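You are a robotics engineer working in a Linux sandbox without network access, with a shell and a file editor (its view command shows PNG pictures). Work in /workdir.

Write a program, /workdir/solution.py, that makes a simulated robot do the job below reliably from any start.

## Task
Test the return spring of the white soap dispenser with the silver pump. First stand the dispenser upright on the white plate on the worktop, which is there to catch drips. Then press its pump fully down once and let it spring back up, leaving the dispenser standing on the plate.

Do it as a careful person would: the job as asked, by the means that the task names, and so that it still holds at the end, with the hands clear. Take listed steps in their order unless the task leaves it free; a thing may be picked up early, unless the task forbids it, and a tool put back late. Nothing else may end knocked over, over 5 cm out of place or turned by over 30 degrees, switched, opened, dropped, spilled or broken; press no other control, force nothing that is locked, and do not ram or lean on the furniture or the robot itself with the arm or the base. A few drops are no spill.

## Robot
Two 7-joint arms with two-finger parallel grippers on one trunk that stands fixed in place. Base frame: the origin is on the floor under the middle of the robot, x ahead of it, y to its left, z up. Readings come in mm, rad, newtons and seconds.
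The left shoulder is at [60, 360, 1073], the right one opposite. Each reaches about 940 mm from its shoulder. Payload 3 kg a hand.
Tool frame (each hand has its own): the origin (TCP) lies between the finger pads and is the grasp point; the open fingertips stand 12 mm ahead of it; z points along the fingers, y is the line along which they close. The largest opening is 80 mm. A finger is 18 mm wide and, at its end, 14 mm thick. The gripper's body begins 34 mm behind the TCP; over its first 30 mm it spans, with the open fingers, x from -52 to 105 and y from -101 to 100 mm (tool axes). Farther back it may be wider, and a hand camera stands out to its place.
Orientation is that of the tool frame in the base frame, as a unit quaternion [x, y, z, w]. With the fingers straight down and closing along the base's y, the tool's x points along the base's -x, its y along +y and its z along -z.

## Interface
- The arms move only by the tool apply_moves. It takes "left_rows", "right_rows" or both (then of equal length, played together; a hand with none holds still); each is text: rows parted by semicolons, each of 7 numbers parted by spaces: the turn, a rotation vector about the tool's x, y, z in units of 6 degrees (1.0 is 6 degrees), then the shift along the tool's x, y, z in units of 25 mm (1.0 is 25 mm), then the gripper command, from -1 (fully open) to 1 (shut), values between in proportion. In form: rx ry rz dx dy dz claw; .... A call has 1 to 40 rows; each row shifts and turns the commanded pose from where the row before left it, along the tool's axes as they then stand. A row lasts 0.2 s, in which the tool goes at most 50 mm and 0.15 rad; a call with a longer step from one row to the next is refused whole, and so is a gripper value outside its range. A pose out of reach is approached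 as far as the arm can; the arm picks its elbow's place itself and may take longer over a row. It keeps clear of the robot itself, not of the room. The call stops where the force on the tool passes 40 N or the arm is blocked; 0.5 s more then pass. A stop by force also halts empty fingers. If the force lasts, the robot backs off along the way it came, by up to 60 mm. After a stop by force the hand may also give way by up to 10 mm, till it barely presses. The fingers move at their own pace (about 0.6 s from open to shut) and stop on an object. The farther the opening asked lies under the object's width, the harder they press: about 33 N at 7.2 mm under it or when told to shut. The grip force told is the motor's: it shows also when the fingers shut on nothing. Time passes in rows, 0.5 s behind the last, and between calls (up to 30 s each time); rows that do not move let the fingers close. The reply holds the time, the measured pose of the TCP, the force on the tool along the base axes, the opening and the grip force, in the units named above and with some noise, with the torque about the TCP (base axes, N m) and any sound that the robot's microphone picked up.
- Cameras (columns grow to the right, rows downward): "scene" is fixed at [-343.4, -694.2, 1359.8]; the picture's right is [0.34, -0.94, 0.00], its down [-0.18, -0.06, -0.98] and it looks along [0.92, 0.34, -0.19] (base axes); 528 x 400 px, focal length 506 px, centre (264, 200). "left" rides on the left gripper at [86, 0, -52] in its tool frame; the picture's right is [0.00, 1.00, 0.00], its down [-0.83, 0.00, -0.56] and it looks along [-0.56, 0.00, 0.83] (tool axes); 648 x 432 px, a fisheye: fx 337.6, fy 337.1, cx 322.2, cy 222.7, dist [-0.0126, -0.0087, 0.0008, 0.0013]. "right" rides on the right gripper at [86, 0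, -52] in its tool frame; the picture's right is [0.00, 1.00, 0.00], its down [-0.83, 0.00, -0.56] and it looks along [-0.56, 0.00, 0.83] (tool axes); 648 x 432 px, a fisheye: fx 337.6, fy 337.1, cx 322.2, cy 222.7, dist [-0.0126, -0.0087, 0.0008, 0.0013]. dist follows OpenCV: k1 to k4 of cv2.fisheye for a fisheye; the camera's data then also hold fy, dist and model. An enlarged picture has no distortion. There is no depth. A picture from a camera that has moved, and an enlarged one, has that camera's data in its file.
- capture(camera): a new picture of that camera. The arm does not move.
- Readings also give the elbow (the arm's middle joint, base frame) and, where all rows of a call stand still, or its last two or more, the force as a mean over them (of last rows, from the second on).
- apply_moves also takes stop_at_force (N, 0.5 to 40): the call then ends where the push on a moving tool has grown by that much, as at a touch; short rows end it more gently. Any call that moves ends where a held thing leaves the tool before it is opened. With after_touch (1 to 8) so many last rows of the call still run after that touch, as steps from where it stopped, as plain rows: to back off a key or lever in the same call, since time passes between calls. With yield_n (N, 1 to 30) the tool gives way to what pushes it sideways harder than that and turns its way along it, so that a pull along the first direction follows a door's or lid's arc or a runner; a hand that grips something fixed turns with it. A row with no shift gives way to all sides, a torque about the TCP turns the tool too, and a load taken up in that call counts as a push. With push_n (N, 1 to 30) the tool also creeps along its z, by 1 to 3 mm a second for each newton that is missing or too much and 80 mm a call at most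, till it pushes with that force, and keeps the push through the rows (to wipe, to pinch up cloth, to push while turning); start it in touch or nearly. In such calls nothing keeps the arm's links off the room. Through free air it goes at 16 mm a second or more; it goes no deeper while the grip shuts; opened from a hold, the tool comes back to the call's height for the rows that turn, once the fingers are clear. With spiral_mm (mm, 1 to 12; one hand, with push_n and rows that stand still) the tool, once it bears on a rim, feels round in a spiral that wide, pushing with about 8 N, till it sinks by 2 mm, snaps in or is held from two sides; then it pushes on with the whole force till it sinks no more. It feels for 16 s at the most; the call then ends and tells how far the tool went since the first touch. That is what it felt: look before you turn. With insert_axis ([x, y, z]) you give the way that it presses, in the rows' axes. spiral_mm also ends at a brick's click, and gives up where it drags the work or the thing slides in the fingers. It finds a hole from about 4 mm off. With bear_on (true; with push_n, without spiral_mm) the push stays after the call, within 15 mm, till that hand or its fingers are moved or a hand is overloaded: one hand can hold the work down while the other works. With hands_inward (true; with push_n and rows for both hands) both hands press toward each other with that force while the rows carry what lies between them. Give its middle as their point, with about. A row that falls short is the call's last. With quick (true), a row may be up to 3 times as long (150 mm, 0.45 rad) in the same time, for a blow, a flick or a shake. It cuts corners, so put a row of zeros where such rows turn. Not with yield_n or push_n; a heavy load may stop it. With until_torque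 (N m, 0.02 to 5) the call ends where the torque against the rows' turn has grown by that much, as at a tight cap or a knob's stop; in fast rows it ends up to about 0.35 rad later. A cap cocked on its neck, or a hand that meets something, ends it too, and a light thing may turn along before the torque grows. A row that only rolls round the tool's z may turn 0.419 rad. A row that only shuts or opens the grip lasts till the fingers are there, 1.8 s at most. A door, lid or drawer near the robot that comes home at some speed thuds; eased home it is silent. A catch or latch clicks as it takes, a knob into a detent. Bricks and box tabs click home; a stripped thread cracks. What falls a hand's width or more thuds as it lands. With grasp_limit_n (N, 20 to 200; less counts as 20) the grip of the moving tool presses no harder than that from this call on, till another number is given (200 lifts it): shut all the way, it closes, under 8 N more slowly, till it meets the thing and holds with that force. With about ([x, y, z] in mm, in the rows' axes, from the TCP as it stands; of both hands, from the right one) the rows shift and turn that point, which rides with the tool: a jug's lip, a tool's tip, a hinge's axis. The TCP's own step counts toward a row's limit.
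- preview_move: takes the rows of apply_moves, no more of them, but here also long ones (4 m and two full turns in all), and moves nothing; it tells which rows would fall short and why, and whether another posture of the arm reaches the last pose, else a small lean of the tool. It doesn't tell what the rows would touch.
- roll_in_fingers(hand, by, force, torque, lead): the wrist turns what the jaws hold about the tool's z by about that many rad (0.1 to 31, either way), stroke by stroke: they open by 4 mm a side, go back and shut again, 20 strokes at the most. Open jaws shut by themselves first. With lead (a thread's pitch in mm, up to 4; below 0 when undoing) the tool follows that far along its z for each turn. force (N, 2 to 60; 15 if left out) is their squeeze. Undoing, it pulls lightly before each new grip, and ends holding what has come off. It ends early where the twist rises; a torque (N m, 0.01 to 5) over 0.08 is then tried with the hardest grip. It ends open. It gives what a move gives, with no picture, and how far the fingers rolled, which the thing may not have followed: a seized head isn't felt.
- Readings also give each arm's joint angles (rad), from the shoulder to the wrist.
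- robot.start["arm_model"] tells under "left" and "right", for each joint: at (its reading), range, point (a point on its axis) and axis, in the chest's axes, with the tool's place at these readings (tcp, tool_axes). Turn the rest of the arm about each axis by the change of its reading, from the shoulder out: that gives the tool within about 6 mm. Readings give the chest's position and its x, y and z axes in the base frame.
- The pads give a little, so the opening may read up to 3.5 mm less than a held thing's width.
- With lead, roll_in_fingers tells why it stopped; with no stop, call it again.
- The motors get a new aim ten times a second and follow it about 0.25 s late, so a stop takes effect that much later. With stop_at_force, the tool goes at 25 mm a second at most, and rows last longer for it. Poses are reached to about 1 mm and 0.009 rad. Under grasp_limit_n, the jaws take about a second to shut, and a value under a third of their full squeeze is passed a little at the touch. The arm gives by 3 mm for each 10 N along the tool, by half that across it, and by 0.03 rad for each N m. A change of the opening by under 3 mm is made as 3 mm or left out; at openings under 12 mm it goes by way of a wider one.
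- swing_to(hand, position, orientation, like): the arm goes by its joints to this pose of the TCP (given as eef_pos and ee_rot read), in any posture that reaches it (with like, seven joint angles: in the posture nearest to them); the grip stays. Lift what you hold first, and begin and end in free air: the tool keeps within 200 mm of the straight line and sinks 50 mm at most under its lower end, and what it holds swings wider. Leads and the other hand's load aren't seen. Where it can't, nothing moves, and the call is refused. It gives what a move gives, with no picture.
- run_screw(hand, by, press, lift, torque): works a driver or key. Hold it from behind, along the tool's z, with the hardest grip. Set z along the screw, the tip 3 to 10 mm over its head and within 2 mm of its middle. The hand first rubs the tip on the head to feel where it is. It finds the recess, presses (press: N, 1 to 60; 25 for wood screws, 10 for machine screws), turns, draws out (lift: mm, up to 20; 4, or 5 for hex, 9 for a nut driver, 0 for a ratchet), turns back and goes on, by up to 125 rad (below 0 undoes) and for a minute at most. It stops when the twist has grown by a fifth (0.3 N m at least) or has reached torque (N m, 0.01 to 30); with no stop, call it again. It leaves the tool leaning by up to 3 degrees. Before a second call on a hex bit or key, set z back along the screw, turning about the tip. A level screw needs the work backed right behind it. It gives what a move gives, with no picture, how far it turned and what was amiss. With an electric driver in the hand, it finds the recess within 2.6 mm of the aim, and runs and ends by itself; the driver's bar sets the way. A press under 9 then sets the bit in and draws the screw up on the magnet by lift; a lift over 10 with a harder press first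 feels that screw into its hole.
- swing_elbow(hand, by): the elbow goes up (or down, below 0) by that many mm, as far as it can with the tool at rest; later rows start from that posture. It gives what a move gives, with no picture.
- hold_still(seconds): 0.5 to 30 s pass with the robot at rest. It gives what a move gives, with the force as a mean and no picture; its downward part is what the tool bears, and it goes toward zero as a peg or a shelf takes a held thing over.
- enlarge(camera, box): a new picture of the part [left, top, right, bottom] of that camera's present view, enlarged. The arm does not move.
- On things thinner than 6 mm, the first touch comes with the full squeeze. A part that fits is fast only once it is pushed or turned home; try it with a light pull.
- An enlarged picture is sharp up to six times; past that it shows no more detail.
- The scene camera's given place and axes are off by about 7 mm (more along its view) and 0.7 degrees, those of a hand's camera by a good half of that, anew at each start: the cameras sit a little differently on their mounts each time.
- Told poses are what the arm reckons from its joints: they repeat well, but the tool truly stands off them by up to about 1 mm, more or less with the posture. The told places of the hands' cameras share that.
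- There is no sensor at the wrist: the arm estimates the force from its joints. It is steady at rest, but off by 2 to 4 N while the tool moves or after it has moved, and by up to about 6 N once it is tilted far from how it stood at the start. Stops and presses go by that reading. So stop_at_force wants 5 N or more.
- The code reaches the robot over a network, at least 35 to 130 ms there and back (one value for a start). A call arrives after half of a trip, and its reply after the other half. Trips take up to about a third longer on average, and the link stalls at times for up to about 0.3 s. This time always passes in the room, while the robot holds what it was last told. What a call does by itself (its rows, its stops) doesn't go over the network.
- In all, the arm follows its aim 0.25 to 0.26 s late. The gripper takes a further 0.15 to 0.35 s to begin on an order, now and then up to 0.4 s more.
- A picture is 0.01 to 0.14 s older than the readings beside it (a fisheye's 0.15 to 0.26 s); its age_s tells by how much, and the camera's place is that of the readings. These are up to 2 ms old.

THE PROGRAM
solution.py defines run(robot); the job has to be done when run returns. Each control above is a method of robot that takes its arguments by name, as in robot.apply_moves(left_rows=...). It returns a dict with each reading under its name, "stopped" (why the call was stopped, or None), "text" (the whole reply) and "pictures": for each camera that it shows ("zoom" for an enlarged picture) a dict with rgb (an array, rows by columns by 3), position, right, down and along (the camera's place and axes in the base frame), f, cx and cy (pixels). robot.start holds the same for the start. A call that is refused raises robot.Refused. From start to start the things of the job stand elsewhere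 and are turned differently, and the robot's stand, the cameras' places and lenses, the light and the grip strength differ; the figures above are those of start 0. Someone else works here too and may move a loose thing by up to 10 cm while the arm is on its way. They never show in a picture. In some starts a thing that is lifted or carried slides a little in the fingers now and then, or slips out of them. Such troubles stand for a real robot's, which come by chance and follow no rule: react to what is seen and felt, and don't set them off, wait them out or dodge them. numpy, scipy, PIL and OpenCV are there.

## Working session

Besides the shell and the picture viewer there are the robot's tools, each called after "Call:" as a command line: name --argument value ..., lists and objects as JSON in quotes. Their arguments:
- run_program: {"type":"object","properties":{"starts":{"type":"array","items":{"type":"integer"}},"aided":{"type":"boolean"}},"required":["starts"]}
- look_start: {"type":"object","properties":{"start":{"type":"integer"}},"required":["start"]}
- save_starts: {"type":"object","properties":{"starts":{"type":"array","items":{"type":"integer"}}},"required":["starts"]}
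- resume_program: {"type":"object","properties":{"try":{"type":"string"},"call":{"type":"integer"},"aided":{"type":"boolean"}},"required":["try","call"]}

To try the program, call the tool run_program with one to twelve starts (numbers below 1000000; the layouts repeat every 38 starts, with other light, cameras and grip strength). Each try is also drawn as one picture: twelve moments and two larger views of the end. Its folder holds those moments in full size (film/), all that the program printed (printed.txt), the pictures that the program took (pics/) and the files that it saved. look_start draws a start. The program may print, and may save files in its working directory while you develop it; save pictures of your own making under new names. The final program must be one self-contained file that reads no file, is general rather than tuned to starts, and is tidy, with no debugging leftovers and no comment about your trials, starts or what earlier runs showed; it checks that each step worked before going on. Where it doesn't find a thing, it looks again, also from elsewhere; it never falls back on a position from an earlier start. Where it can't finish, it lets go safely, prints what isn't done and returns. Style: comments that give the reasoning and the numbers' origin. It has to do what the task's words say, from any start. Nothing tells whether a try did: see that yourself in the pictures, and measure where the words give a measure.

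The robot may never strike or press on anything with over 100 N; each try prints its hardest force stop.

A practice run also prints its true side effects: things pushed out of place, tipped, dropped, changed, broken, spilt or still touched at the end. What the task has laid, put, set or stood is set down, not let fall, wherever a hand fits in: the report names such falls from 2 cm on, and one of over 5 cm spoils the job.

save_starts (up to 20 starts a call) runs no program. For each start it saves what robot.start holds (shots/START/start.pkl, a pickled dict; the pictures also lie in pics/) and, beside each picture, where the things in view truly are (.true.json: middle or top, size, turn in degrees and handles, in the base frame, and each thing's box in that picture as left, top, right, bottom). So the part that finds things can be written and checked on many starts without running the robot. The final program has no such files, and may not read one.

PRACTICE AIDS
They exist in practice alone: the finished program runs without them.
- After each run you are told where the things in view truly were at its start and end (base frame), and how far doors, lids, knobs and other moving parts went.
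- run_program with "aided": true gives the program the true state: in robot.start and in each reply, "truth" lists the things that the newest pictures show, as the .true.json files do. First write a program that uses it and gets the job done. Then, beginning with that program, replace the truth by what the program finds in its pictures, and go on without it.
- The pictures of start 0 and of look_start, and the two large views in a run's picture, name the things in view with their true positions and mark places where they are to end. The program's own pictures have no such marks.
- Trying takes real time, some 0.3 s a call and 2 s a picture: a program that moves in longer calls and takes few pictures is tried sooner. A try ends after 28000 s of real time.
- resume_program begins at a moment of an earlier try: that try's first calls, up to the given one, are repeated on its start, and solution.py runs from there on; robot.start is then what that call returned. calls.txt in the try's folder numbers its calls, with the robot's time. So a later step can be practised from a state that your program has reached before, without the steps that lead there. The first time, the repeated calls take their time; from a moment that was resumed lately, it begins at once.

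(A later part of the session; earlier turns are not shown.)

```bash
cd /workdir; ls -la . src dev; cat src/a_head.py src/b_eyes.py
```

```text
.:
total 60
drwxr-xr-x  9 agent agent  4096 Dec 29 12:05 .
drwxr-xr-x 22 root  root   4096 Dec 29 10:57 ..
drwxr-xr-x  2 agent agent  4096 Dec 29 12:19 dev
drwxr-xr-x  2 agent agent  4096 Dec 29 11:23 pics
drwxr-xr-x 17 agent agent  4096 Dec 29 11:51 runs
drwxr-xr-x 30 agent agent  4096 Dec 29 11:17 shots
-rw-r--r--  1 agent agent 17506 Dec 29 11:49 solution.py
drwxr-xr-x  2 agent agent  4096 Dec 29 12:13 src
drwxr-xr-x  2 agent agent  4096 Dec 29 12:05 src_old
drwxr-xr-x  3 agent agent  4096 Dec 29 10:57 start0
-rw-r--r--  1 agent agent  1007 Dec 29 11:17 summ.py

dev:
total 48
drwxr-xr-x 2 agent agent 4096 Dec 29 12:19 .
drwxr-xr-x 9 agent agent 4096 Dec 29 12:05 ..
-rw-r--r-- 1 agent agent 6417 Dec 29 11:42 aided_job.py
-rw-r--r-- 1 agent agent 2275 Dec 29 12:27 data.py
-rw-r--r-- 1 agent agent  850 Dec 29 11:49 exp1.py
-rw-r--r-- 1 agent agent 2006 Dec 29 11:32 geo.py
-rw-r--r-- 1 agent agent 1692 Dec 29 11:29 kin.py
-rw-r--r-- 1 agent agent  713 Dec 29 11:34 map.py
-rw-r--r-- 1 agent agent  790 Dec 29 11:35 plantest.py
-rw-r--r-- 1 agent agent 1203 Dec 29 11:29 reach.py
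-rw-r--r-- 1 agent agent  868 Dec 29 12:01 sheet.py

src:
total 44
drwxr-xr-x 2 agent agent  4096 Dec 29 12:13 .
drwxr-xr-x 9 agent agent  4096 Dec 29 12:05 ..
-rw-r--r-- 1 agent agent  1400 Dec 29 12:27 a_head.py
-rw-r--r-- 1 agent agent 11425 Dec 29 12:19 b_eyes.py
-rw-r--r-- 1 agent agent 10506 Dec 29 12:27 c_room.py
-rw-r--r-- 1 agent agent  2998 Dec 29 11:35 d_hand.py
-rw-r--r-- 1 agent agent  3480 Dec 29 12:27 e_plan.py
"""Stand the soap dispenser on the plate, then press its pump fully down once.

Units are mm, rad, N and s, in the robot's base frame unless "kitchen" is said.
"""
from dataclasses import dataclass
from functools import cached_property
from itertools import product

import cv2
import numpy as np
from scipy.spatial.transform import Rotation

UP = np.array([0.0, 0.0, 1.0])
SHOULDER = {"left": np.array([60.0, 360.0, 1073.0]), "right": np.array([60.0, -360.0, 1073.0])}
INWARD = {"left": -1, "right": 1}
OPEN, SHUT = -1.0, 1.0
CAMERA_PLACE = (86.0, 0.0, -52.0)
CAMERA_AXES = {"right": (0, 1, 0), "down": (-0.8264, 0, -0.5632), "along": (-0.5632, 0, 0.8264)}

WORKTOP, HOB_TOP = 910.0, 916.0
HOB_WIDTH, HOB_DEPTH = 590.0, 510.0
PLATE_RADIUS, PLATE_RIM, PLATE_WELL = 95.0, 928.0, 917.0

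BODY_HALF, BODY_HEIGHT, BODY_ROUND = 36.0, 110.5, 8.0
HEAD_TOP, STROKE = 166.0, 13.0

GRIP_TILT = np.radians(33.0)
GRIP_BACK, GRIP_HEIGHT = 17.0, 90.0
APPROACH = 70.0
FLOAT, LEG, FOOT_RADIUS, REACH = 13.0, 50.0, 55.0, 960.0
END_INWARDS = np.radians([-65, -40, -15, 20, 45, 70, 100])
RELAY_SPOTS = [(135, v, HOB_TOP) for v in (-220, -100, 20, 140)] + [(60, -370, WORKTOP)]
RELAY_COST = 1.5


class Trouble(Exception):
    """Something that keeps the job from going on."""


def unit(angle):
    return np.array([np.cos(angle), np.sin(angle), 0.0])


def wrap(angle):
    return (angle + np.pi) % (2 * np.pi) - np.pi


# ---------------------------------------------------------------- pictures

class View:
    """A picture with its camera. `shift` is the mount's error, in the camera's own axes."""

    def __init__(self, picture, shift=(0.0, 0.0, 0.0)):
        self.rgb = np.asarray(picture["rgb"], np.float32)
        self.axes = np.array([picture["right"], picture["down"], picture["along"]], float)
        self.position = np.asarray(picture["position"], float) + np.asarray(shift) @ self.axes
        self.focal = np.array([picture["f"], picture.get("fy", picture["f"])], float)
        self.centre = np.array([picture["cx"], picture["cy"]], float)
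        self.dist = picture["dist"] if picture.get("model") == "fisheye" else None
        self.size = np.array(self.rgb.shape[1::-1])
        # In logarithms a contrast is the same in any light; the 10 calms the grain of dark parts.
        self.log = np.log(cv2.GaussianBlur(self.rgb, (0, 0), 1.0) + 10)
        self.grey = self.log.mean(2)

    def project(self, points):
        p = (np.asarray(points, float) - self.position) @ self.axes.T
        if self.dist is None:
            return p[..., :2] / np.maximum(p[..., 2:], 1e-3) * self.focal + self.centre
        r = np.hypot(p[..., 0], p[..., 1]) + 1e-9
        angle = np.arctan2(r, p[..., 2])
        bent = angle * np.polyval([*self.dist[::-1], 1.0], angle ** 2)
        return p[..., :2] * (bent / r)[..., None] * self.focal + self.centre

    def read(self, image, points):
        """The image's values where these points (rows by columns by 3) show; NaN out of view."""
        pixels = self.project(points)
        values = cv2.remap(image, pixels.clip(-1e4, 1e4).astype(np.float32), None, cv2.INTER_LINEAR)
        seen = np.all((pixels > 2) & (pixels < self.size - 3), axis=-1)
        if self.dist is not None:  # the fisheye's corners are black from 1 rad on
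            seen &= np.linalg.norm((pixels - self.centre) / self.focal, axis=-1) < 1.0
        values[~seen] = np.nan
        return values

    @cached_property
    def edges(self):
        """The gradient's square (xx, xy, yy), scaled so that a faint edge counts like a hard one."""
        gx, gy = (cv2.Scharr(self.log, -1, *order) for order in ((1, 0), (0, 1)))
        square = np.stack([(gx * gx).sum(2), (gx * gy).sum(2), (gy * gy).sum(2)], -1)
        power = square[..., 0] + square[..., 2]
        power += 10 * np.percentile(power, 30)
        return square / np.sqrt(power * cv2.dilate(power, np.ones((21, 21))))[..., None]

    def edge_score(self, points, tangents):
        """How well edges run along each outline: the mean over its points, from -1 to 1."""
        xx, xy, yy = np.moveaxis(self.read(self.edges, points), -1, 0)
        tx, ty = np.moveaxis(self.project(points + tangents) - self.project(points), -1, 0)
        across = ((xx - yy) * (ty * ty - tx * tx) - 4 * xy * tx * ty) / (tx * tx + ty * ty + 1e-9)
        return np.nan_to_num(across).mean(-1)

    def whiteness(self, kitchen):
        """1 where the picture is white, 0 on the beige worktop and on dark things."""
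        tint = cv2.GaussianBlur(self.log[..., 2] - self.log[..., 0], (0, 0), 1.5)
        bare = kitchen.to_base([[(u, v * side, WORKTOP) for u in range(-80, 280, 15)
                                 for v in range(310, 650, 15) for side in (1, -1)]])
        beige, light = (np.nanmedian(self.read(image, bare)) for image in (tint, self.grey))
        return np.clip((tint - beige) / 0.08, 0, 1).astype(np.float32) * (self.grey > light - 0.6)


def place(points, guesses):
    """A model's points, for each guess (x, y, z, heading, pitch, roll) of its place."""
    guesses = np.atleast_2d(guesses)
    turns = Rotation.from_euler("ZYX", guesses[:, 3:]).as_matrix()
    return guesses[:, None, :3] + points @ turns.transpose(0, 2, 1)


def grid(spans, counts):
    """Offsets spread evenly over +-spans."""
    lines = [np.linspace(-s, s, n) if s else [0.0] for s, n in zip(spans, np.broadcast_to(counts, len(spans)))]
    return np.stack(np.meshgrid(*lines), -1).reshape(-1, len(spans))


def mount_shift(picture):
    """How far a hand's camera sits off its told place, from where the open fingers show."""
    view = View({**picture, "position": CAMERA_PLACE, **CAMERA_AXES})
    share = np.linspace(0.1, 0.9, 12)[:, None]
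    border, to_white = [], []
    for side in (1, -1):
        corner = np.array([9, 50 * side, -3.7])
        border += [corner + share * (0, 0, 15), corner + share * (-18, 0, 0)]
        to_white += [(0, side, 0)] * 12 + [(0, 0, -1)] * 12
    border, to_white = np.vstack(border), np.array(to_white)
    best = np.zeros(3)
    for span, count, reach in ((10, 15, 1.2), (1.5, 7, 0.5), (0.5, 7, 0.3)):
        shifts = best + grid((span,) * 3, count)
        points = border - shifts[:, None]
        step = view.read(view.grey, points + reach * to_white) - view.read(view.grey, points - reach * to_white)
        best = shifts[np.argmax(np.nan_to_num(step).clip(-1, 1).mean(1))]
    return view.axes @ best


def find_kitchen(views):
    """The kitchen's frame, from the black hob in its light worktop; None if it isn't seen."""
    along = np.linspace(-0.47, 0.47, 30) * HOB_WIDTH
    deep = np.linspace(15, 280, 12)
    edge = np.array([(0, v, HOB_TOP) for v in along]
                    + [(u, s * HOB_WIDTH / 2, HOB_TOP) for s in (1, -1) for u in deep])
    out = np.array([(-1, 0, 0)] * 30 + [(0, s, 0) for s in (1, -1) for _ in deep], float)
    lights = [np.clip(np.exp(v.grey - np.percentile(v.grey, 85)), 0.27, 0.63) / 0.36 for v in views]

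    def contrast(guesses, reach):
        outer, inner = place(edge + reach * out, guesses), place(edge - reach * out, guesses)
        return np.mean([np.nan_to_num(view.read(light, outer) - view.read(light, inner)).mean(1)
                        for view, light in zip(views, lights)], 0)

    best = np.array([600.0, 0, 0, 0, 0, 0])
    for x, y, turn, counts, reach in ((350, 600, 1.2, (15, 25, 1, 21, 1, 1), 40), (50, 50, 0.12, 7, 15),
                                      (16, 16, 0.04, 9, 4), (4, 4, 0.01, 5, 2)):
        guesses = best + grid((x, y, 0, turn, 0, 0), counts)
        best = guesses[np.argmax(contrast(guesses, reach))]
    return Kitchen(best[:2], best[3]) if contrast(best, 12)[0] > 0.5 else None


def body_rods():
    """The body's twelve rounded edges: ends, radius, and the two faces that each lies between."""
    core = np.diag([BODY_HALF, BODY_HALF, BODY_HEIGHT / 2]) - BODY_ROUND * np.eye(3)
    for along, a, b in (core, np.roll(core, 1, 0), np.roll(core, 2, 0)):
        for faces in product((a, -a), (b, -b)):
            middle = BODY_HEIGHT / 2 * UP + sum(faces)
            yield middle - along, middle + along, BODY_ROUND, faces


BODY = list(body_rods())
NECK = [((0, 0, 112), (0, 0, 126), 13, ()), ((0, 0, 129), (0, 0, 151), 3.4, ()), ((0, 0, 153), (0, 0, 165), 11, ())]
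SPOUT = [((14, 0, 159), (58, 0, 158), 3, ())]


def outline(rods, guess, view):
    """Points and tangents, in the model's own frame, where the lines of sight graze its rods."""
    eye = Rotation.from_euler("ZYX", guess[3:]).inv().apply(view.position - guess[:3])
    points, tangents = [], []
    for start, end, radius, faces in rods:
        length = np.linalg.norm(np.subtract(end, start))
        along = np.subtract(end, start) / length
        across = np.cross(along, eye - start)
        distance = np.linalg.norm(across)
        cos = min(radius / distance, 1.0)
        for side in (1, -1):
            normal = (cos * np.cross(across, along) + side * np.sqrt(1 - cos ** 2) * across) / distance
            if all(normal @ face >= 0 for face in faces):
                count = int(length / 4)
                points += list(np.linspace(start, end, count) + radius * normal)
                tangents += [along] * count
    return np.array(points), np.array(tangents)


def outline_score(view, rods, guesses):
    """Edge scores for guesses that lie close enough together to share one outline."""
    guesses = np.atleast_2d(guesses)
    points, tangents = outline(rods, guesses.mean(0), view)
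    placed = place(points, guesses)
    return view.edge_score(placed, place(points + tangents, guesses) - placed)


def best_outline(view, rods, batches):
    """The best guess in several batches of them, and its edge score."""
    scores = [outline_score(view, rods, batch) for batch in batches]
    best = np.argmax(np.concatenate(scores))
    return np.concatenate(batches)[best], np.concatenate(scores)[best]


def fit_standing(view, guess, reach, turn):
    """The upright dispenser's place within `reach` mm and `turn` rad of a guess, and its edge score."""
    for reach, turn, step in ((reach, turn, 1.6), (1.5, min(turn, 0.04), 0.5)):
        shifts = grid((reach, reach, 0, 0, 0, 0), int(2 * reach / step) + 1)
        turns = grid((0, 0, 0, turn, 0, 0), int(2 * turn * BODY_HALF / step) + 1)
        guess, score = best_outline(view, BODY + NECK, [guess + t + shifts for t in turns])
    return guess, score


def ring(radius, height, count=24):
    angles = np.linspace(0, 2 * np.pi, count, endpoint=False)
    return np.stack([radius * np.cos(angles), radius * np.sin(angles), np.full(count, height)], -1)


def white_spots(view, kitchen, inner, outer):
    """The worktop's likeliest places for a white thing: `inner` points on it, `outer` ones beside it.

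    The points' x runs toward the camera.
    """
    white = view.whiteness(kitchen)
    spots = kitchen.to_base(grid((210, 780, 0), (53, 196, 1)) + (120, -120, WORKTOP))
    toward = view.position - spots
    guesses = np.column_stack([spots, np.arctan2(toward[:, 1], toward[:, 0]), np.zeros((len(spots), 2))])
    scores = (np.nan_to_num(view.read(white, place(inner, guesses))).mean(1)
              - np.nan_to_num(view.read(white, place(outer, guesses)), nan=0.5).mean(1))
    for _ in range(4):
        best = np.argmax(scores)
        if scores[best] < 0.25:
            return
        yield spots[best]
        scores[np.linalg.norm(spots - spots[best], axis=1) < 25] = 0


def spout_scores(view, guess):
    """For each of the four faces, how plainly a shiny rod stands out over it."""
    rod = np.linspace((22, 0, 159), (56, 0, 158), 12)
    scores = []
    for quarter in range(4):
        points = place(rod, guess + (0, 0, 0, quarter * np.pi / 2, 0, 0))[0]
        across = np.cross(points[-1] - points[0], points[0] - view.position)
        profile = view.read(view.grey, points + np.arange(-8, 9)[:, None, None] * across / np.linalg.norm(across))
        best = 0
        for middle in range(5, 12):
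            flanks = profile[[middle - 5, middle + 5]]
            core = profile[middle - 3:middle + 4]
            out = np.maximum(core.max(0) - flanks.max(0), 0) + np.maximum(flanks.min(0) - core.min(0), 0)
            best = max(best, np.percentile(np.nan_to_num(out), 20))
        scores.append(best)
    return np.array(scores)


def fit_plate(view, guess, reach):
    """The plate's middle within `reach` of a guess, and its edge score."""
    for reach, step in ((reach, 2.5), (2.5, 0.7)):
        middles = guess + grid((reach, reach, 0), int(2 * reach / step) + 1)
        scores = np.array([view.edge_score(middles[:, None] + ring(r, PLATE_RIM - guess[2], 72), np.cross(UP, ring(1, 0, 72)))
                           for r in PLATE_RADIUS + np.array([-2.5, 0, 2.5])]).mean(0)
        guess = middles[np.argmax(scores)]
    return guess, scores.max()
```

```bash
cd /workdir; cat src/c_room.py src/d_hand.py src/e_plan.py
```

```text
# ---------------------------------------------------------------- the room

class Kitchen:
    """The kitchen's frame: origin at the middle of the hob's front edge, u to the wall, v left."""

    SOLIDS = np.array([
        (-92, 600, -2000, 656, 0, HOB_TOP),      # worktop with the hob
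        (-2000, 0, -2000, -617, 0, WORKTOP),     # its other leg, with the sink
        (505, 900, -2000, 2000, 0, 2500),        # back wall
        (175, 600, 330, 660, 1355, 2500),        # wall cupboards and their handles
        (135, 175, 370, 400, 1395, 1600),
        (175, 600, -2000, -297, 1355, 2500),
        (135, 175, -370, -340, 1395, 1600),
        (60, 600, -300, 330, 1635, 2500),        # hood
        (-80, 600, 665, 1300, 0, 1800),          # fridge
        (285, 600, 410, 620, 0, 1165),           # kettle
        (330, 600, -470, -170, 0, 1240),         # oven gloves and utensil pot
        (285, 600, -560, -310, 0, 928),          # the board under the pot
        (410, 600, -900, -560, 0, 1200),         # boards leaning on the wall
        (130, 600, -1400, -850, 0, 1120),        # toaster
    ], float)

    def __init__(self, origin, angle):
        self.origin = np.array([origin[0], origin[1], 0.0])
        self.angle = angle
        self.axes = np.array([unit(angle), unit(angle + np.pi / 2), UP])

    def to_base(self, points):
        return self.origin + np.asarray(points, float) @ self.axes

    def from_base(self, points):
        return (np.asarray(points, float) - self.origin) @ self.axes.T

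    def distance(self, points):
        """How far each point lies from the nearest solid."""
        p = self.from_base(points)[..., None, :]
        out = np.maximum(np.maximum(self.SOLIDS[:, 0::2] - p, p - self.SOLIDS[:, 1::2]), 0)
        return np.linalg.norm(out, axis=-1).min(-1)

    def level(self, foot, plate, margin=0.0):
        """The height of what lies under a foot point; None if there is a step within `margin` of it."""
        u, v, _ = self.from_base(foot)
        on_hob = min(u, HOB_WIDTH / 2 - abs(v))
        on_plate = PLATE_RADIUS - np.linalg.norm((foot - plate)[:2])
        if abs(on_hob) < margin or -margin < on_plate < 1.2 * margin:
            return None
        return PLATE_WELL if on_plate > 0 else HOB_TOP if on_hob > 0 else WORKTOP

    def route(self, start, end):
        """Corners of a way over the worktop that passes behind the hob's keys."""
        a, b = self.from_base(start), self.from_base(end)
        line = np.linspace(a, b, 40)
        corners = []
        if np.any((line[:, 0] < 110) & (line[:, 1] > -275) & (line[:, 1] < 215)):
            corners = [self.to_base((115, v, 0)) for v in (-280, 220)
                       if min(a[1], b[1]) < v < max(a[1], b[1])]
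        if b[1] < a[1]:
            corners.reverse()
        return np.array([start, *corners, end])[:, :2]


# ---------------------------------------------------------------- hand poses

def tool_axes(pose):
    """Rotation matrices of poses (x, y, z, heading, tilt, roll)."""
    pose = np.asarray(pose, float)
    angles = np.stack([pose[..., 3], pose[..., 5], pose[..., 4] + np.pi / 2], -1)
    return Rotation.from_euler("ZXY", angles.reshape(-1, 3)).as_matrix().reshape(*pose.shape[:-1], 3, 3)


def pose_by(foot, heading, back, height, tilt):
    return np.array([*(np.asarray(foot) - back * unit(heading) + height * UP), heading, tilt, 0.0])


def grip_pose(foot, heading):
    return pose_by(foot, heading, GRIP_BACK, GRIP_HEIGHT, GRIP_TILT)


def backed(pose, distance):
    out = np.array(pose)
    out[:3] -= distance * tool_axes(pose)[:, 2]
    return out


def stand_off(foot, heading):
    return pose_by(foot, heading, 85.0, 215.0, np.radians(62))


def bearing(side, point):
    d = np.asarray(point)[..., :2] - SHOULDER[side][:2]
    return np.arctan2(d[..., 1], d[..., 0])


def inward_heading(side, point, inward):
    """The heading that is turned by `inward` from the arm's bearing toward the other arm."""
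    return bearing(side, point) + INWARD[side] * inward


def in_wrist_range(side, point, heading):
    """The same heading, within half a turn of the middle of the last joint's range."""
    middle = inward_heading(side, point, np.pi / 4)
    return middle + wrap(heading - middle)


def sample(path, step=40.0, turn=0.15):
    out = [np.asarray(path[0], float)]
    for end in path[1:]:
        start = out[-1]
        n = max(np.linalg.norm(end[:3] - start[:3]) / step, np.linalg.norm(end[3:] - start[3:]) / turn)
        out.extend(np.linspace(start, end, max(1, int(np.ceil(n))) + 1)[1:])
    return np.array(out)


def park_pose(side):
    heading = -INWARD[side] * np.radians(10)
    return np.array([*(SHOULDER[side] + 270 * unit(heading))[:2], 1270, heading, np.pi / 2, 0])


def survey_pose(side, point, inward):
    heading = inward_heading(side, point, inward)
    spot = point - 130 * unit(heading)
    reach = np.clip(np.linalg.norm((spot - SHOULDER[side])[:2]), 290, 660)
    x, y, _ = SHOULDER[side] + reach * unit(bearing(side, spot))
    return np.array([x, y, 1230, heading, np.radians(84), 0])


# ---------------------------------------------------------------- rehearsing

class Arm:
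    """An arm's joints, to rehearse paths before the real arm takes one."""

    HAND_BALLS = np.array(
        [(0, y, z, 26) for y in (-80, -40, 0, 40, 80) for z in (-55, -90)]
        + [(0, -46, -5, 18), (0, 46, -5, 18), (95, 0, -68, 20), (-40, 0, -64, 25),
           (0, 0, -135, 60), (0, 0, -200, 50), (0, 0, -245, 50)], float)

    def __init__(self, side, start):
        self.side = side
        model = start["arm_model"][side]
        chest, chest_axes = np.array(start["chest position"]), np.array(start["chest axes"])
        self.at = np.array(model["at"])
        self.low, self.high = np.array(model["range"]).T
        self.points = chest + np.array(model["point"]) @ chest_axes
        self.hinges = np.array(model["axis"]) @ chest_axes
        self.tcp = chest + np.array(model["tcp"]) @ chest_axes
        self.axes = (np.array(model["tool_axes"]) @ chest_axes).T

    def links(self, angles):
        """For each posture: the TCP, the tool's axes, and each joint's point and hinge."""
        turn, shift = np.tile(np.eye(3), (len(angles), 1, 1)), np.zeros((len(angles), 3))
        points, hinges = [], []
        for point, hinge, change in zip(self.points, self.hinges, (angles - self.at).T):
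            points.append(turn @ point + shift)
            hinges.append(turn @ hinge)
            turn = turn @ Rotation.from_rotvec(np.outer(change, hinge)).as_matrix()
            shift = points[-1] - turn @ point
        return turn @ self.tcp + shift, turn @ self.axes, np.stack(points, 1), np.stack(hinges, 1)

    def step(self, angles, poses):
        """The postures one least-squares step nearer to the poses, and how far off these were."""
        tcp, axes, points, hinges = self.links(angles)
        turn = Rotation.from_matrix(tool_axes(poses) @ axes.transpose(0, 2, 1))
        error = np.hstack([(poses[:, :3] - tcp) / 300, turn.as_rotvec()])
        effects = np.concatenate([np.cross(hinges, tcp[:, None] - points) / 300, hinges], 2)
        for _ in range(2):
            normal = effects.transpose(0, 2, 1) @ effects + 2e-4 * np.eye(6)
            moved = angles + (effects @ np.linalg.solve(normal, error[..., None]))[..., 0].clip(-0.4, 0.4)
            effects = effects * ((moved > self.low) & (moved < self.high))[..., None]
        return moved.clip(self.low, self.high), 300 * np.linalg.norm(error, axis=1)

    def settle(self, angles, poses, steps):
        """The postures that reach the poses from these angles on, and which of them do."""
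        angles, open_ = np.array(angles), np.arange(len(angles))
        for _ in range(steps):
            angles[open_], off = self.step(angles[open_], poses[open_])
            open_ = open_[off > 2]
            if not len(open_):
                break
        return angles, ~np.isin(np.arange(len(angles)), open_)

    def postures(self, pose):
        """Postures for one pose, with the elbow upright or leaning to either side."""
        ahead = INWARD[self.side] * bearing(self.side, pose)
        twist = ahead - INWARD[self.side] * pose[3]
        seeds = [(ahead - 0.8 * lean, 0.5, lean, 1.6, 0, 1.2, twist) for lean in (0, 0.5, -0.5, 1, -1)]
        angles, reached = self.settle(seeds, np.tile(pose, (len(seeds), 1)), 30)
        return angles[reached]

    def clearance(self, angles, kitchen):
        """For each posture: the arm's gap to the furniture, and the hand's lowest point."""
        tcp, axes, points, _ = self.links(angles)
        balls = tcp[:, None] + self.HAND_BALLS[:, :3] @ axes.transpose(0, 2, 1)
        forearm = np.linspace(points[:, 3], points[:, 5], 5, axis=1)
        gap = np.minimum((kitchen.distance(balls) - self.HAND_BALLS[:, 3]).min(1),
                         kitchen.distance(forearm).min(1) - 62)
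        return gap, (balls[..., 2] - self.HAND_BALLS[:, 3]).min(1)

    def strain(self, angles, kitchen):
        """How badly each posture suits the arm: 0 is easy, about 1 is at some limit."""
        gap, _ = self.clearance(angles, kitchen)
        elbow = self.links(angles)[2][:, 3]
        shares = [np.minimum(angles - self.low, self.high - angles).min(1) / 0.3,
                  np.abs(angles[:, 5]) / 0.3,
                  (angles[:, 3] - 0.47) / 0.4,
                  (np.linalg.norm(elbow[:, :2], axis=1) - 180) / 100,
                  (elbow[:, 2] - 1100) / 150,
                  (gap - 8) / 20]
        return np.where(gap < 8, np.inf, np.sum(np.clip(1 - np.array(shares), 0, None) ** 2, 0))

    def rehearse(self, angles, paths, kitchen):
        """The strain along each path from its joint angles on (infinite: can't), and the last angles."""
        paths = [sample(path, 30, 0.1) for path in paths]
        lengths = np.array([len(path) for path in paths])
        angles = np.array(angles)
        worst, total = np.zeros(len(paths)), np.zeros(len(paths))
        for index in range(lengths.max()):
            live = np.flatnonzero(np.isfinite(worst) & (index < lengths))
            if not len(live):
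                break
            angles[live], reached = self.settle(angles[live], np.array([paths[k][index] for k in live]), 8)
            strain = np.where(reached, self.strain(angles[live], kitchen), np.inf)
            worst[live] = np.maximum(worst[live], strain)
            total[live] += strain
        return worst + total / lengths, angles


# ---------------------------------------------------------------- moving

class Link:
    """The robot, and the newest readings that it sent."""

    def __init__(self, robot):
        self.robot = robot
        self.readings = dict(robot.start)

    def call(self, control, **arguments):
        reply = getattr(self.robot, control)(**arguments)
        self.readings.update(reply)
        return reply


class Hand:
    def __init__(self, link, side):
        self.link, self.side = link, side
        self.claw = OPEN
        self.heading = 0.0
        self.holding = False

    def read(self, name):
        return np.asarray(self.link.readings[f"{self.side}_{name}"], float)

    @property
    def pose(self):
        return pose_from(self.read("eef_pos"), Rotation.from_quat(self.read("ee_rot")).as_matrix(),
                         self.heading)

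    def rows(self, poses):
        axes = tool_axes(poses)
        back = axes[:-1].transpose(0, 2, 1)
        turns = Rotation.from_matrix(back @ axes[1:]).as_rotvec() / np.radians(6)
        shifts = np.einsum("nij,nj->ni", back, np.diff(poses[:, :3], axis=0)) / 25
        return [" ".join(f"{x:.4f}" for x in (*turn, *shift, self.claw))
                for turn, shift in zip(turns, shifts)]

    def still(self, count):
        return [f"0 0 0 0 0 0 {self.claw}"] * count

    def send(self, rows, **options):
        return self.link.call("apply_moves", **{f"{self.side}_rows": ";".join(rows)}, **options)

    def can_follow(self, path):
        """Whether the arm, from where it is, could go through these poses."""
        for scale in (1, 1.5, 2, 3, 5, 10):
            poses = sample([self.pose, *path], 50 * scale, 0.15 * scale)
            if len(poses) <= 41:
                break
        try:
            reply = self.link.robot.preview_move(**{f"{self.side}_rows": ";".join(self.rows(poses))})
        except self.link.robot.Refused:
            return False
        self.why = reply["text"]
        return "fall short" not in reply["text"]

    def go(self, *path, step=35.0, turn=0.12, **options):
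        """Go through the poses; None if the hand got there, else why not."""
        poses = sample([self.pose, *path], step, turn)
        for first in range(0, len(poses) - 1, 37):
            part = poses[first:first + 38]
            reply = self.send(self.rows(part) + self.still(2), **options)
            self.heading = part[np.argmin(np.linalg.norm(part[:, :3] - self.read("eef_pos"), axis=1)
                                          - 1e-3 * np.arange(len(part))), 3]
            if reply["stopped"]:
                return reply["stopped"]
            off = self.pose - part[-1]
            if np.linalg.norm(off[:3]) > 8 or np.abs(off[3:]).max() > 0.06:
                return "fell short"
        return None

    def set_claw(self, claw):
        self.claw = claw
        self.send(self.still(6))

    def force(self):
        self.link.call("hold_still", seconds=0.5)
        return self.read("mean force")


# ---------------------------------------------------------------- planning

@dataclass
class Carry:
    """One hand taking the dispenser to a foot point."""
    side: str
    posture: np.ndarray  # joint angles at the stand-off
    way: np.ndarray      # grip poses, from where it stands to over the end
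    end: np.ndarray
    cost: float


def way_between(side, kitchen, plate, start, heading, end, end_inward):
    """Grip poses, LEG apart at most, that float the dispenser from one foot point to over another."""
    corners = np.pad(kitchen.route(start, end), ((0, 0), (0, 4)))
    feet = sample(corners, LEG)[:, :3]
    near_plate = np.linalg.norm((feet - plate)[:, :2], axis=1) < PLATE_RADIUS + FOOT_RADIUS + LEG
    feet[:, 2] = np.where(near_plate, PLATE_RIM, HOB_TOP) + FLOAT
    inwards = np.linspace(INWARD[side] * (heading - bearing(side, start)), end_inward, len(feet))
    return np.array([grip_pose(start, heading)]
                    + [grip_pose(foot, inward_heading(side, foot, a)) for foot, a in zip(feet, inwards)])


def way_in(foot, heading):
    grip = grip_pose(foot, heading)
    return [stand_off(foot, heading), backed(grip, APPROACH), grip]


def carries(arms, kitchen, plate, start, spout, ends):
    """All single carries to these ends that an arm can do, the easiest first."""
    found = []
    for arm in arms:
        options = []
        for face in (0, np.pi / 2, -np.pi / 2):
            heading = in_wrist_range(arm.side, start, spout + face)
            path = way_in(start, heading)
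            postures = arm.postures(path[0])
            if not len(postures):
                continue
            costs, gripping = arm.rehearse(postures, [path] * len(postures), kitchen)
            for k, end, inward in product(np.argsort(costs)[:2], ends, END_INWARDS):
                if np.isfinite(costs[k]) and np.linalg.norm(end - SHOULDER[arm.side]) < REACH:
                    way = way_between(arm.side, kitchen, plate, start, heading, end, inward)
                    options.append((Carry(arm.side, postures[k], way, end, costs[k]), gripping[k]))
        if options:
            paths = [[*c.way, *way_in(c.end, c.way[-1, 3])[::-1]] for c, _ in options]
            costs, _ = arm.rehearse([angles for _, angles in options], paths, kitchen)
            for (carry, _), cost in zip(options, costs):
                carry.cost = max(carry.cost, cost) + 0.1 * abs(carry.way[-1, 3] - carry.way[0, 3])
            found += [carry for carry, _ in options if np.isfinite(carry.cost)]
    return sorted(found, key=lambda carry: carry.cost)


def plans(arms, kitchen, plate, start, spout):
    """The first carries of the ways to the plate, the easiest first."""
    direct = carries(arms, kitchen, plate, start, spout, [plate])
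    if direct and direct[0].cost < RELAY_COST:
        return direct
    spots = [kitchen.to_base(spot) for spot in RELAY_SPOTS]
    relays = carries(arms, kitchen, plate, start, spout,
                     [spot for spot in spots if np.linalg.norm(spot - start) > 40])
    relays = list({(c.side, *c.end, *c.way[-1]): c for c in reversed(relays)}.values())
    relays = sorted(relays, key=lambda carry: carry.cost)[:12]
    for relay in relays:
        turned = spout + relay.way[-1, 3] - relay.way[0, 3]
        onward = carries(arms, kitchen, plate, relay.end, turned, [plate])
        relay.cost += RELAY_COST + (onward[0].cost if onward else 10)
    return sorted(direct + relays, key=lambda carry: carry.cost)
```

```bash
cd /workdir; cat dev/aided_job.py dev/data.py; cat /tmp/cov.py
```

```text
import pickle,builtins
LOG=open('log.txt','w')
def print(*a): builtins.print(*a,file=LOG,flush=True)
class Recorder:
    def __init__(s, robot):
        s.r=robot; s.start=robot.start; s.Refused=robot.Refused; s.log=[]; s.T={}; s.n=0; s.tag='start'; s.last=dict(robot.start); s.note(robot.start,'start',{})
    def note(s,rep,name,kw):
        for t in rep.get('truth',[]): s.T[t['name']]=t
        s.last.update({k:v for k,v in rep.items() if k not in('pictures','truth','text')})
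        if rep.get('pictures'):
            s.log.append(dict(tag=s.tag,n=s.n,pictures=rep['pictures'],truth=dict(s.T),read=dict(s.last)))
        if name in('apply_moves','hold_still'):
            side='left' if 'left_rows' in kw else 'right' if 'right_rows' in kw else s.side
            s.side=side; d=s.T.get('soap dispenser',{});p=s.T.get('side plate',{})
            print(s.n,s.tag,rep['time'],side[0],rep[side+'_eef_pos'],'F',rep[side+'_contact_force'],'gap',rep[side+'_finger_gap'],rep[side+'_finger_force'],'el',[round(x) for x in rep[side+'_elbow']],'| D',d.get('centre'),d.get('yaw'),d.get('tilt'),'P',p.get('centre'),'pump',s.T.get('soap pump',{}).get('now'),rep['stopped'] or '',rep.get('sound',''))
    def __getattr__(s,name):
        def f(**kw):
            s.n+=1; rep=getattr(s.r,name)(**kw); s.note(rep,name,kw); return rep
        return f

def survey_pose(side, point):
    heading = bearing(side, point)
    reach = np.clip(np.linalg.norm((point - SHOULDER[side])[:2]) - 150, 290, 690)
    return np.array([*(SHOULDER[side] + reach * unit(heading))[:2], 1250, heading, np.pi / 2, 0])
def park_pose(side):
    heading = np.radians(10 if side == "left" else -10)
    return np.array([*(SHOULDER[side] + 270 * unit(heading))[:2], 1270, heading, np.pi / 2, 0])

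def run(robot):
    robot=Recorder(robot)
    try: job(robot)
    finally: pickle.dump(robot.log,open('log.pkl','wb'))

def job(robot):
    link=Link(robot); hands={s:Hand(link,s) for s in SHOULDER}
    K=find_kitchen([View(robot.start['pictures'][c]) for c in ('left','right')])
    def D():
        t=robot.T['soap dispenser']; return np.array([*t['centre'][:2],t['centre'][2]-64]),np.radians(t['yaw']-90)
    def P(): return np.array([*robot.T['side plate']['centre'][:2],917.])
    def look(h,tag,point=None):
        robot.tag=tag; r=link.call('capture',camera=h.side)
        if point is not None:
            v=View(r['pictures'][h.side]); c=v.project(point); w=min(200,337*130/np.linalg.norm(point-v.position))
            link.call('enlarge',camera=h.side,box=[int(max(0,c[0]-w)),int(max(0,c[1]-w)),int(min(648,c[0]+w)),int(min(432,c[1]+w))])
    def must(x):
        if x: print('FAILED',x); raise Trouble(x)
    robot.tag='survey'
    for side,v in (('left',490),('right',-470)):
        h=hands[side]; p=h.pose; u=K.from_base(p[:3])[0]; path=[]
        if u>-30: p[:3]-=(u+30)*K.axes[0]; path.append(p)
        must(h.go(*path,survey_pose(side,K.to_base((70,v,WORKTOP)))))
    look(hands['left'],'survey_plate',P()); look(hands['right'],'survey_disp',D()[0]+[0,0,90])
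    for leg in range(7):
        foot,spout=D()
        if np.linalg.norm((foot-P())[:2])<20: break
        options=plans(K,foot,spout,P()); c=None
        for o in options[:30]:
            other=hands['left' if o.side=='right' else 'right']; robot.tag='park'
            if np.linalg.norm(other.pose[:3]-park_pose(other.side)[:3])>10: must(other.go(park_pose(other.side)))
            if hands[o.side].can_follow(o.path): c=o; break
            print('no',o,hands[o.side].why[:200])
        print('PLAN',c); h=hands[c.side]
        robot.tag='to_standoff'; must(h.go(c.path[0])); look(h,'standoff',foot+[0,0,90])
        if np.linalg.norm(D()[0]-foot)>3: print('MOVED'); continue
        robot.tag='to_pre'; must(h.go(c.path[1],step=20)); look(h,'pre')
        if np.linalg.norm(D()[0]-foot)>3: print('MOVED'); h.go(c.path[0]); continue
        robot.tag='in'; must(h.go(c.path[2],step=5,stop_at_force=8)); look(h,'ingrip')
        if np.linalg.norm(D()[0]-foot)>3: print('MOVED'); h.go(c.path[1],c.path[0]); continue
        robot.tag='shut'; h.set_claw(SHUT); h.force(); look(h,'shut')
        def slid(): return h.pose[2]-GRIP_HEIGHT-D()[0][2]
        robot.tag='lift'; why=h.go(c.way[0],step=8); h.force(); look(h,'lifted')
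        if slid()>8: why='slid'
        pts=sample(c.way,150,9)
        for p in pts[1:]:
            if why: break
            robot.tag='carry'; why=h.go(p,step=22,turn=.08); look(h,'carry')
            if slid()>8: why=why or 'slid'
        if why:
            print('STOP',why); h.force(); look(h,'lost')
            if why=='slid':
                p=h.pose; p[2]-=40; h.go(p,step=3,stop_at_force=7)
            h.set_claw(OPEN); p=h.pose; h.go(backed(p,70)); look(h,'lost_back'); q=backed(p,70); q[2]+=100; q[4]=1.1; h.go(q); look(h,'lost_up')
            if robot.T['soap dispenser']['tilt']>3: return
            continue
        robot.tag='lower'; leave=c.path[-3].copy(); leave[2]-=10
        h.go(leave,step=3,stop_at_force=7); h.force(); look(h,'down')
        robot.tag='open'; h.set_claw(OPEN); look(h,'opened')
        robot.tag='out'; must(h.go(backed(h.pose,APPROACH),step=10)); look(h,'out'); must(h.go(c.path[-1])); look(h,'after',c.end+[0,0,90])
    robot.tag='topress'
    must(hands['right'].go(park_pose('right'))); h=hands['left']
    foot,_=D()
    opts=[]
    for tilt in (90,75,60):
        for hd in within_wrist_range('left',foot,ANY_HEADING):
            lk=pose_by(foot,hd,20,HEAD_TOP+70,np.radians(tilt)); pr=pose_by(foot,hd,0,HEAD_TOP+12,np.radians(tilt))
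            opts.append((strain('left',np.array([lk,pr]),K).max()+(90-tilt)/60+.2*abs(hd-bearing('left',foot)),lk,pr))
    opts.sort(key=lambda o:o[0]); cost,lk,pr=opts[0]; print('PRESS',cost,pr.round(2))
    must(h.go(lk)); look(h,'prepress',foot+[0,0,110])
    h.set_claw(SHUT); hover=pr.copy(); hover[2]+=10; must(h.go(hover,step=10)); f0=h.force(); look(h,'hover')
    robot.tag='press'
    down=tool_axes(hover).T@(-UP)*2/25
    zs=[]
    for i in range(25):
        r=h.send(['0 0 0 %.4f %.4f %.4f 1'%tuple(down)]+h.still(2)); zs.append(h.pose[2])
        if r['stopped'] or h.read('contact_force')[2]-f0[2]>34 or (i>3 and zs[-3]-zs[-1]<.4): break
    look(h,'pressed')
    robot.tag='release'; h.send(['0 0 0 %.4f %.4f %.4f 1'%tuple(-down)]*(i+1)+h.still(2)); look(h,'released'); must(h.go(lk)); h.set_claw(OPEN); look(h,'final',foot+[0,0,110])
import pickle,glob,sys,time
sys.path.insert(0,"/workdir/dev")
for f in('a_head','b_eyes','c_room'): exec(open(f'/workdir/src/{f}.py').read())
np.set_printoptions(suppress=True,linewidth=200,precision=2)
def entries(pattern,tags,zoom=False):
    for d in sorted(glob.glob('/workdir/runs/'+pattern)):
        try: L=pickle.load(open(d+'/log.pkl','rb'))
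        except Exception: continue
        sh={s:mount_shift(L[0]['pictures'][s]) for s in SHOULDER}; side=None
        K=find_kitchen([View(L[0]['pictures'][s],sh[s]) for s in SHOULDER])
        for e in L[1:]:
            c=list(e['pictures'])[0]
            if c in SHOULDER: side=c; base=e['pictures'][c]
            if c=='scene' or (tags and e['tag'] not in tags) or (c=='zoom')!=zoom: continue
            v=View(e['pictures'][c]); v.position=v.position+sh[side]@View(base).axes
            t=e['truth'].get('soap dispenser'); p=e['truth'].get('side plate')
            e.update(name=d.split('/')[-1],side=side,view=v,K=K,D=np.array([*t['centre'][:2],t['centre'][2]-64,np.radians(t['yaw']-90),0,0]),tilt=t['tilt'],P=np.array(p['centre'][:2]) if p else None)
            yield e
def draw(v,pts,col=(255,0,0),im=None,k=2):
    if im is None: im=cv2.resize(np.clip(v.rgb*150/np.percentile(v.rgb,85),0,255).astype(np.uint8),None,fx=k,fy=k,interpolation=cv2.INTER_CUBIC)
    for x,y in (v.project(pts).reshape(-1,2)+.5)*k-.5: cv2.circle(im,(int(round(x)),int(round(y))),1,col,-1)
    return im
def starts(rng=range(28)):
    sys.path.insert(0,'/workdir/dev'); from geo import load
    for s in rng:
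        st,T=load(s); V={c:View(st['pictures'][c],mount_shift(st['pictures'][c])) for c in SHOULDER}; K=find_kitchen(list(V.values()))
        t=T.get('soap dispenser'); p=T.get('side plate')
        for c,v in V.items():
            yield dict(name=f'shot{s}',tag='start_'+c,side=c,view=v,K=K,st=st,tilt=0,D=np.array([*t['centre'][:2],t['centre'][2]-64,np.radians(t['yaw']-90),0,0]),P=np.array(p['centre'][:2]))
def vis(v,pts): return np.isfinite(v.read(v.grey,np.asarray(pts,float)[None])).mean()
def pose_from(position, axes, near_heading):
    heading, roll, pitch = Rotation.from_matrix(axes).as_euler("ZXY")
    return np.array([*position, near_heading + wrap(heading - near_heading), wrap(pitch - np.pi / 2), roll])
exec(open('/workdir/dev/data.py').read()); exec(open('/workdir/src/e_plan.py').read())
from geo import load
L=pickle.load(open('/tmp/lay.pkl','rb')); st,_=load(0); ARM={s:Arm(s,st) for s in SHOULDER}
def desc(c): 
    f=lambda p:int(np.degrees(INWARD[c.side]*(p[3]-bearing(c.side,p))))
    return f'{c.side[0]} {f(c.way[0])}>{f(c.way[-1])} {"direct" if c.end[2]==917 else "relay"} {c.cost:.1f}'
if __name__=='__main__':
    for n,o,a,D,P in L:
        K=Kitchen(o,a); t=time.time(); p=plans(list(ARM.values()),K,np.r_[P,917],D[:3],D[3]); print(n,desc(p[0]) if p else None,len(p),'%.0fs'%(time.time()-t),end='; ',flush=True)
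```

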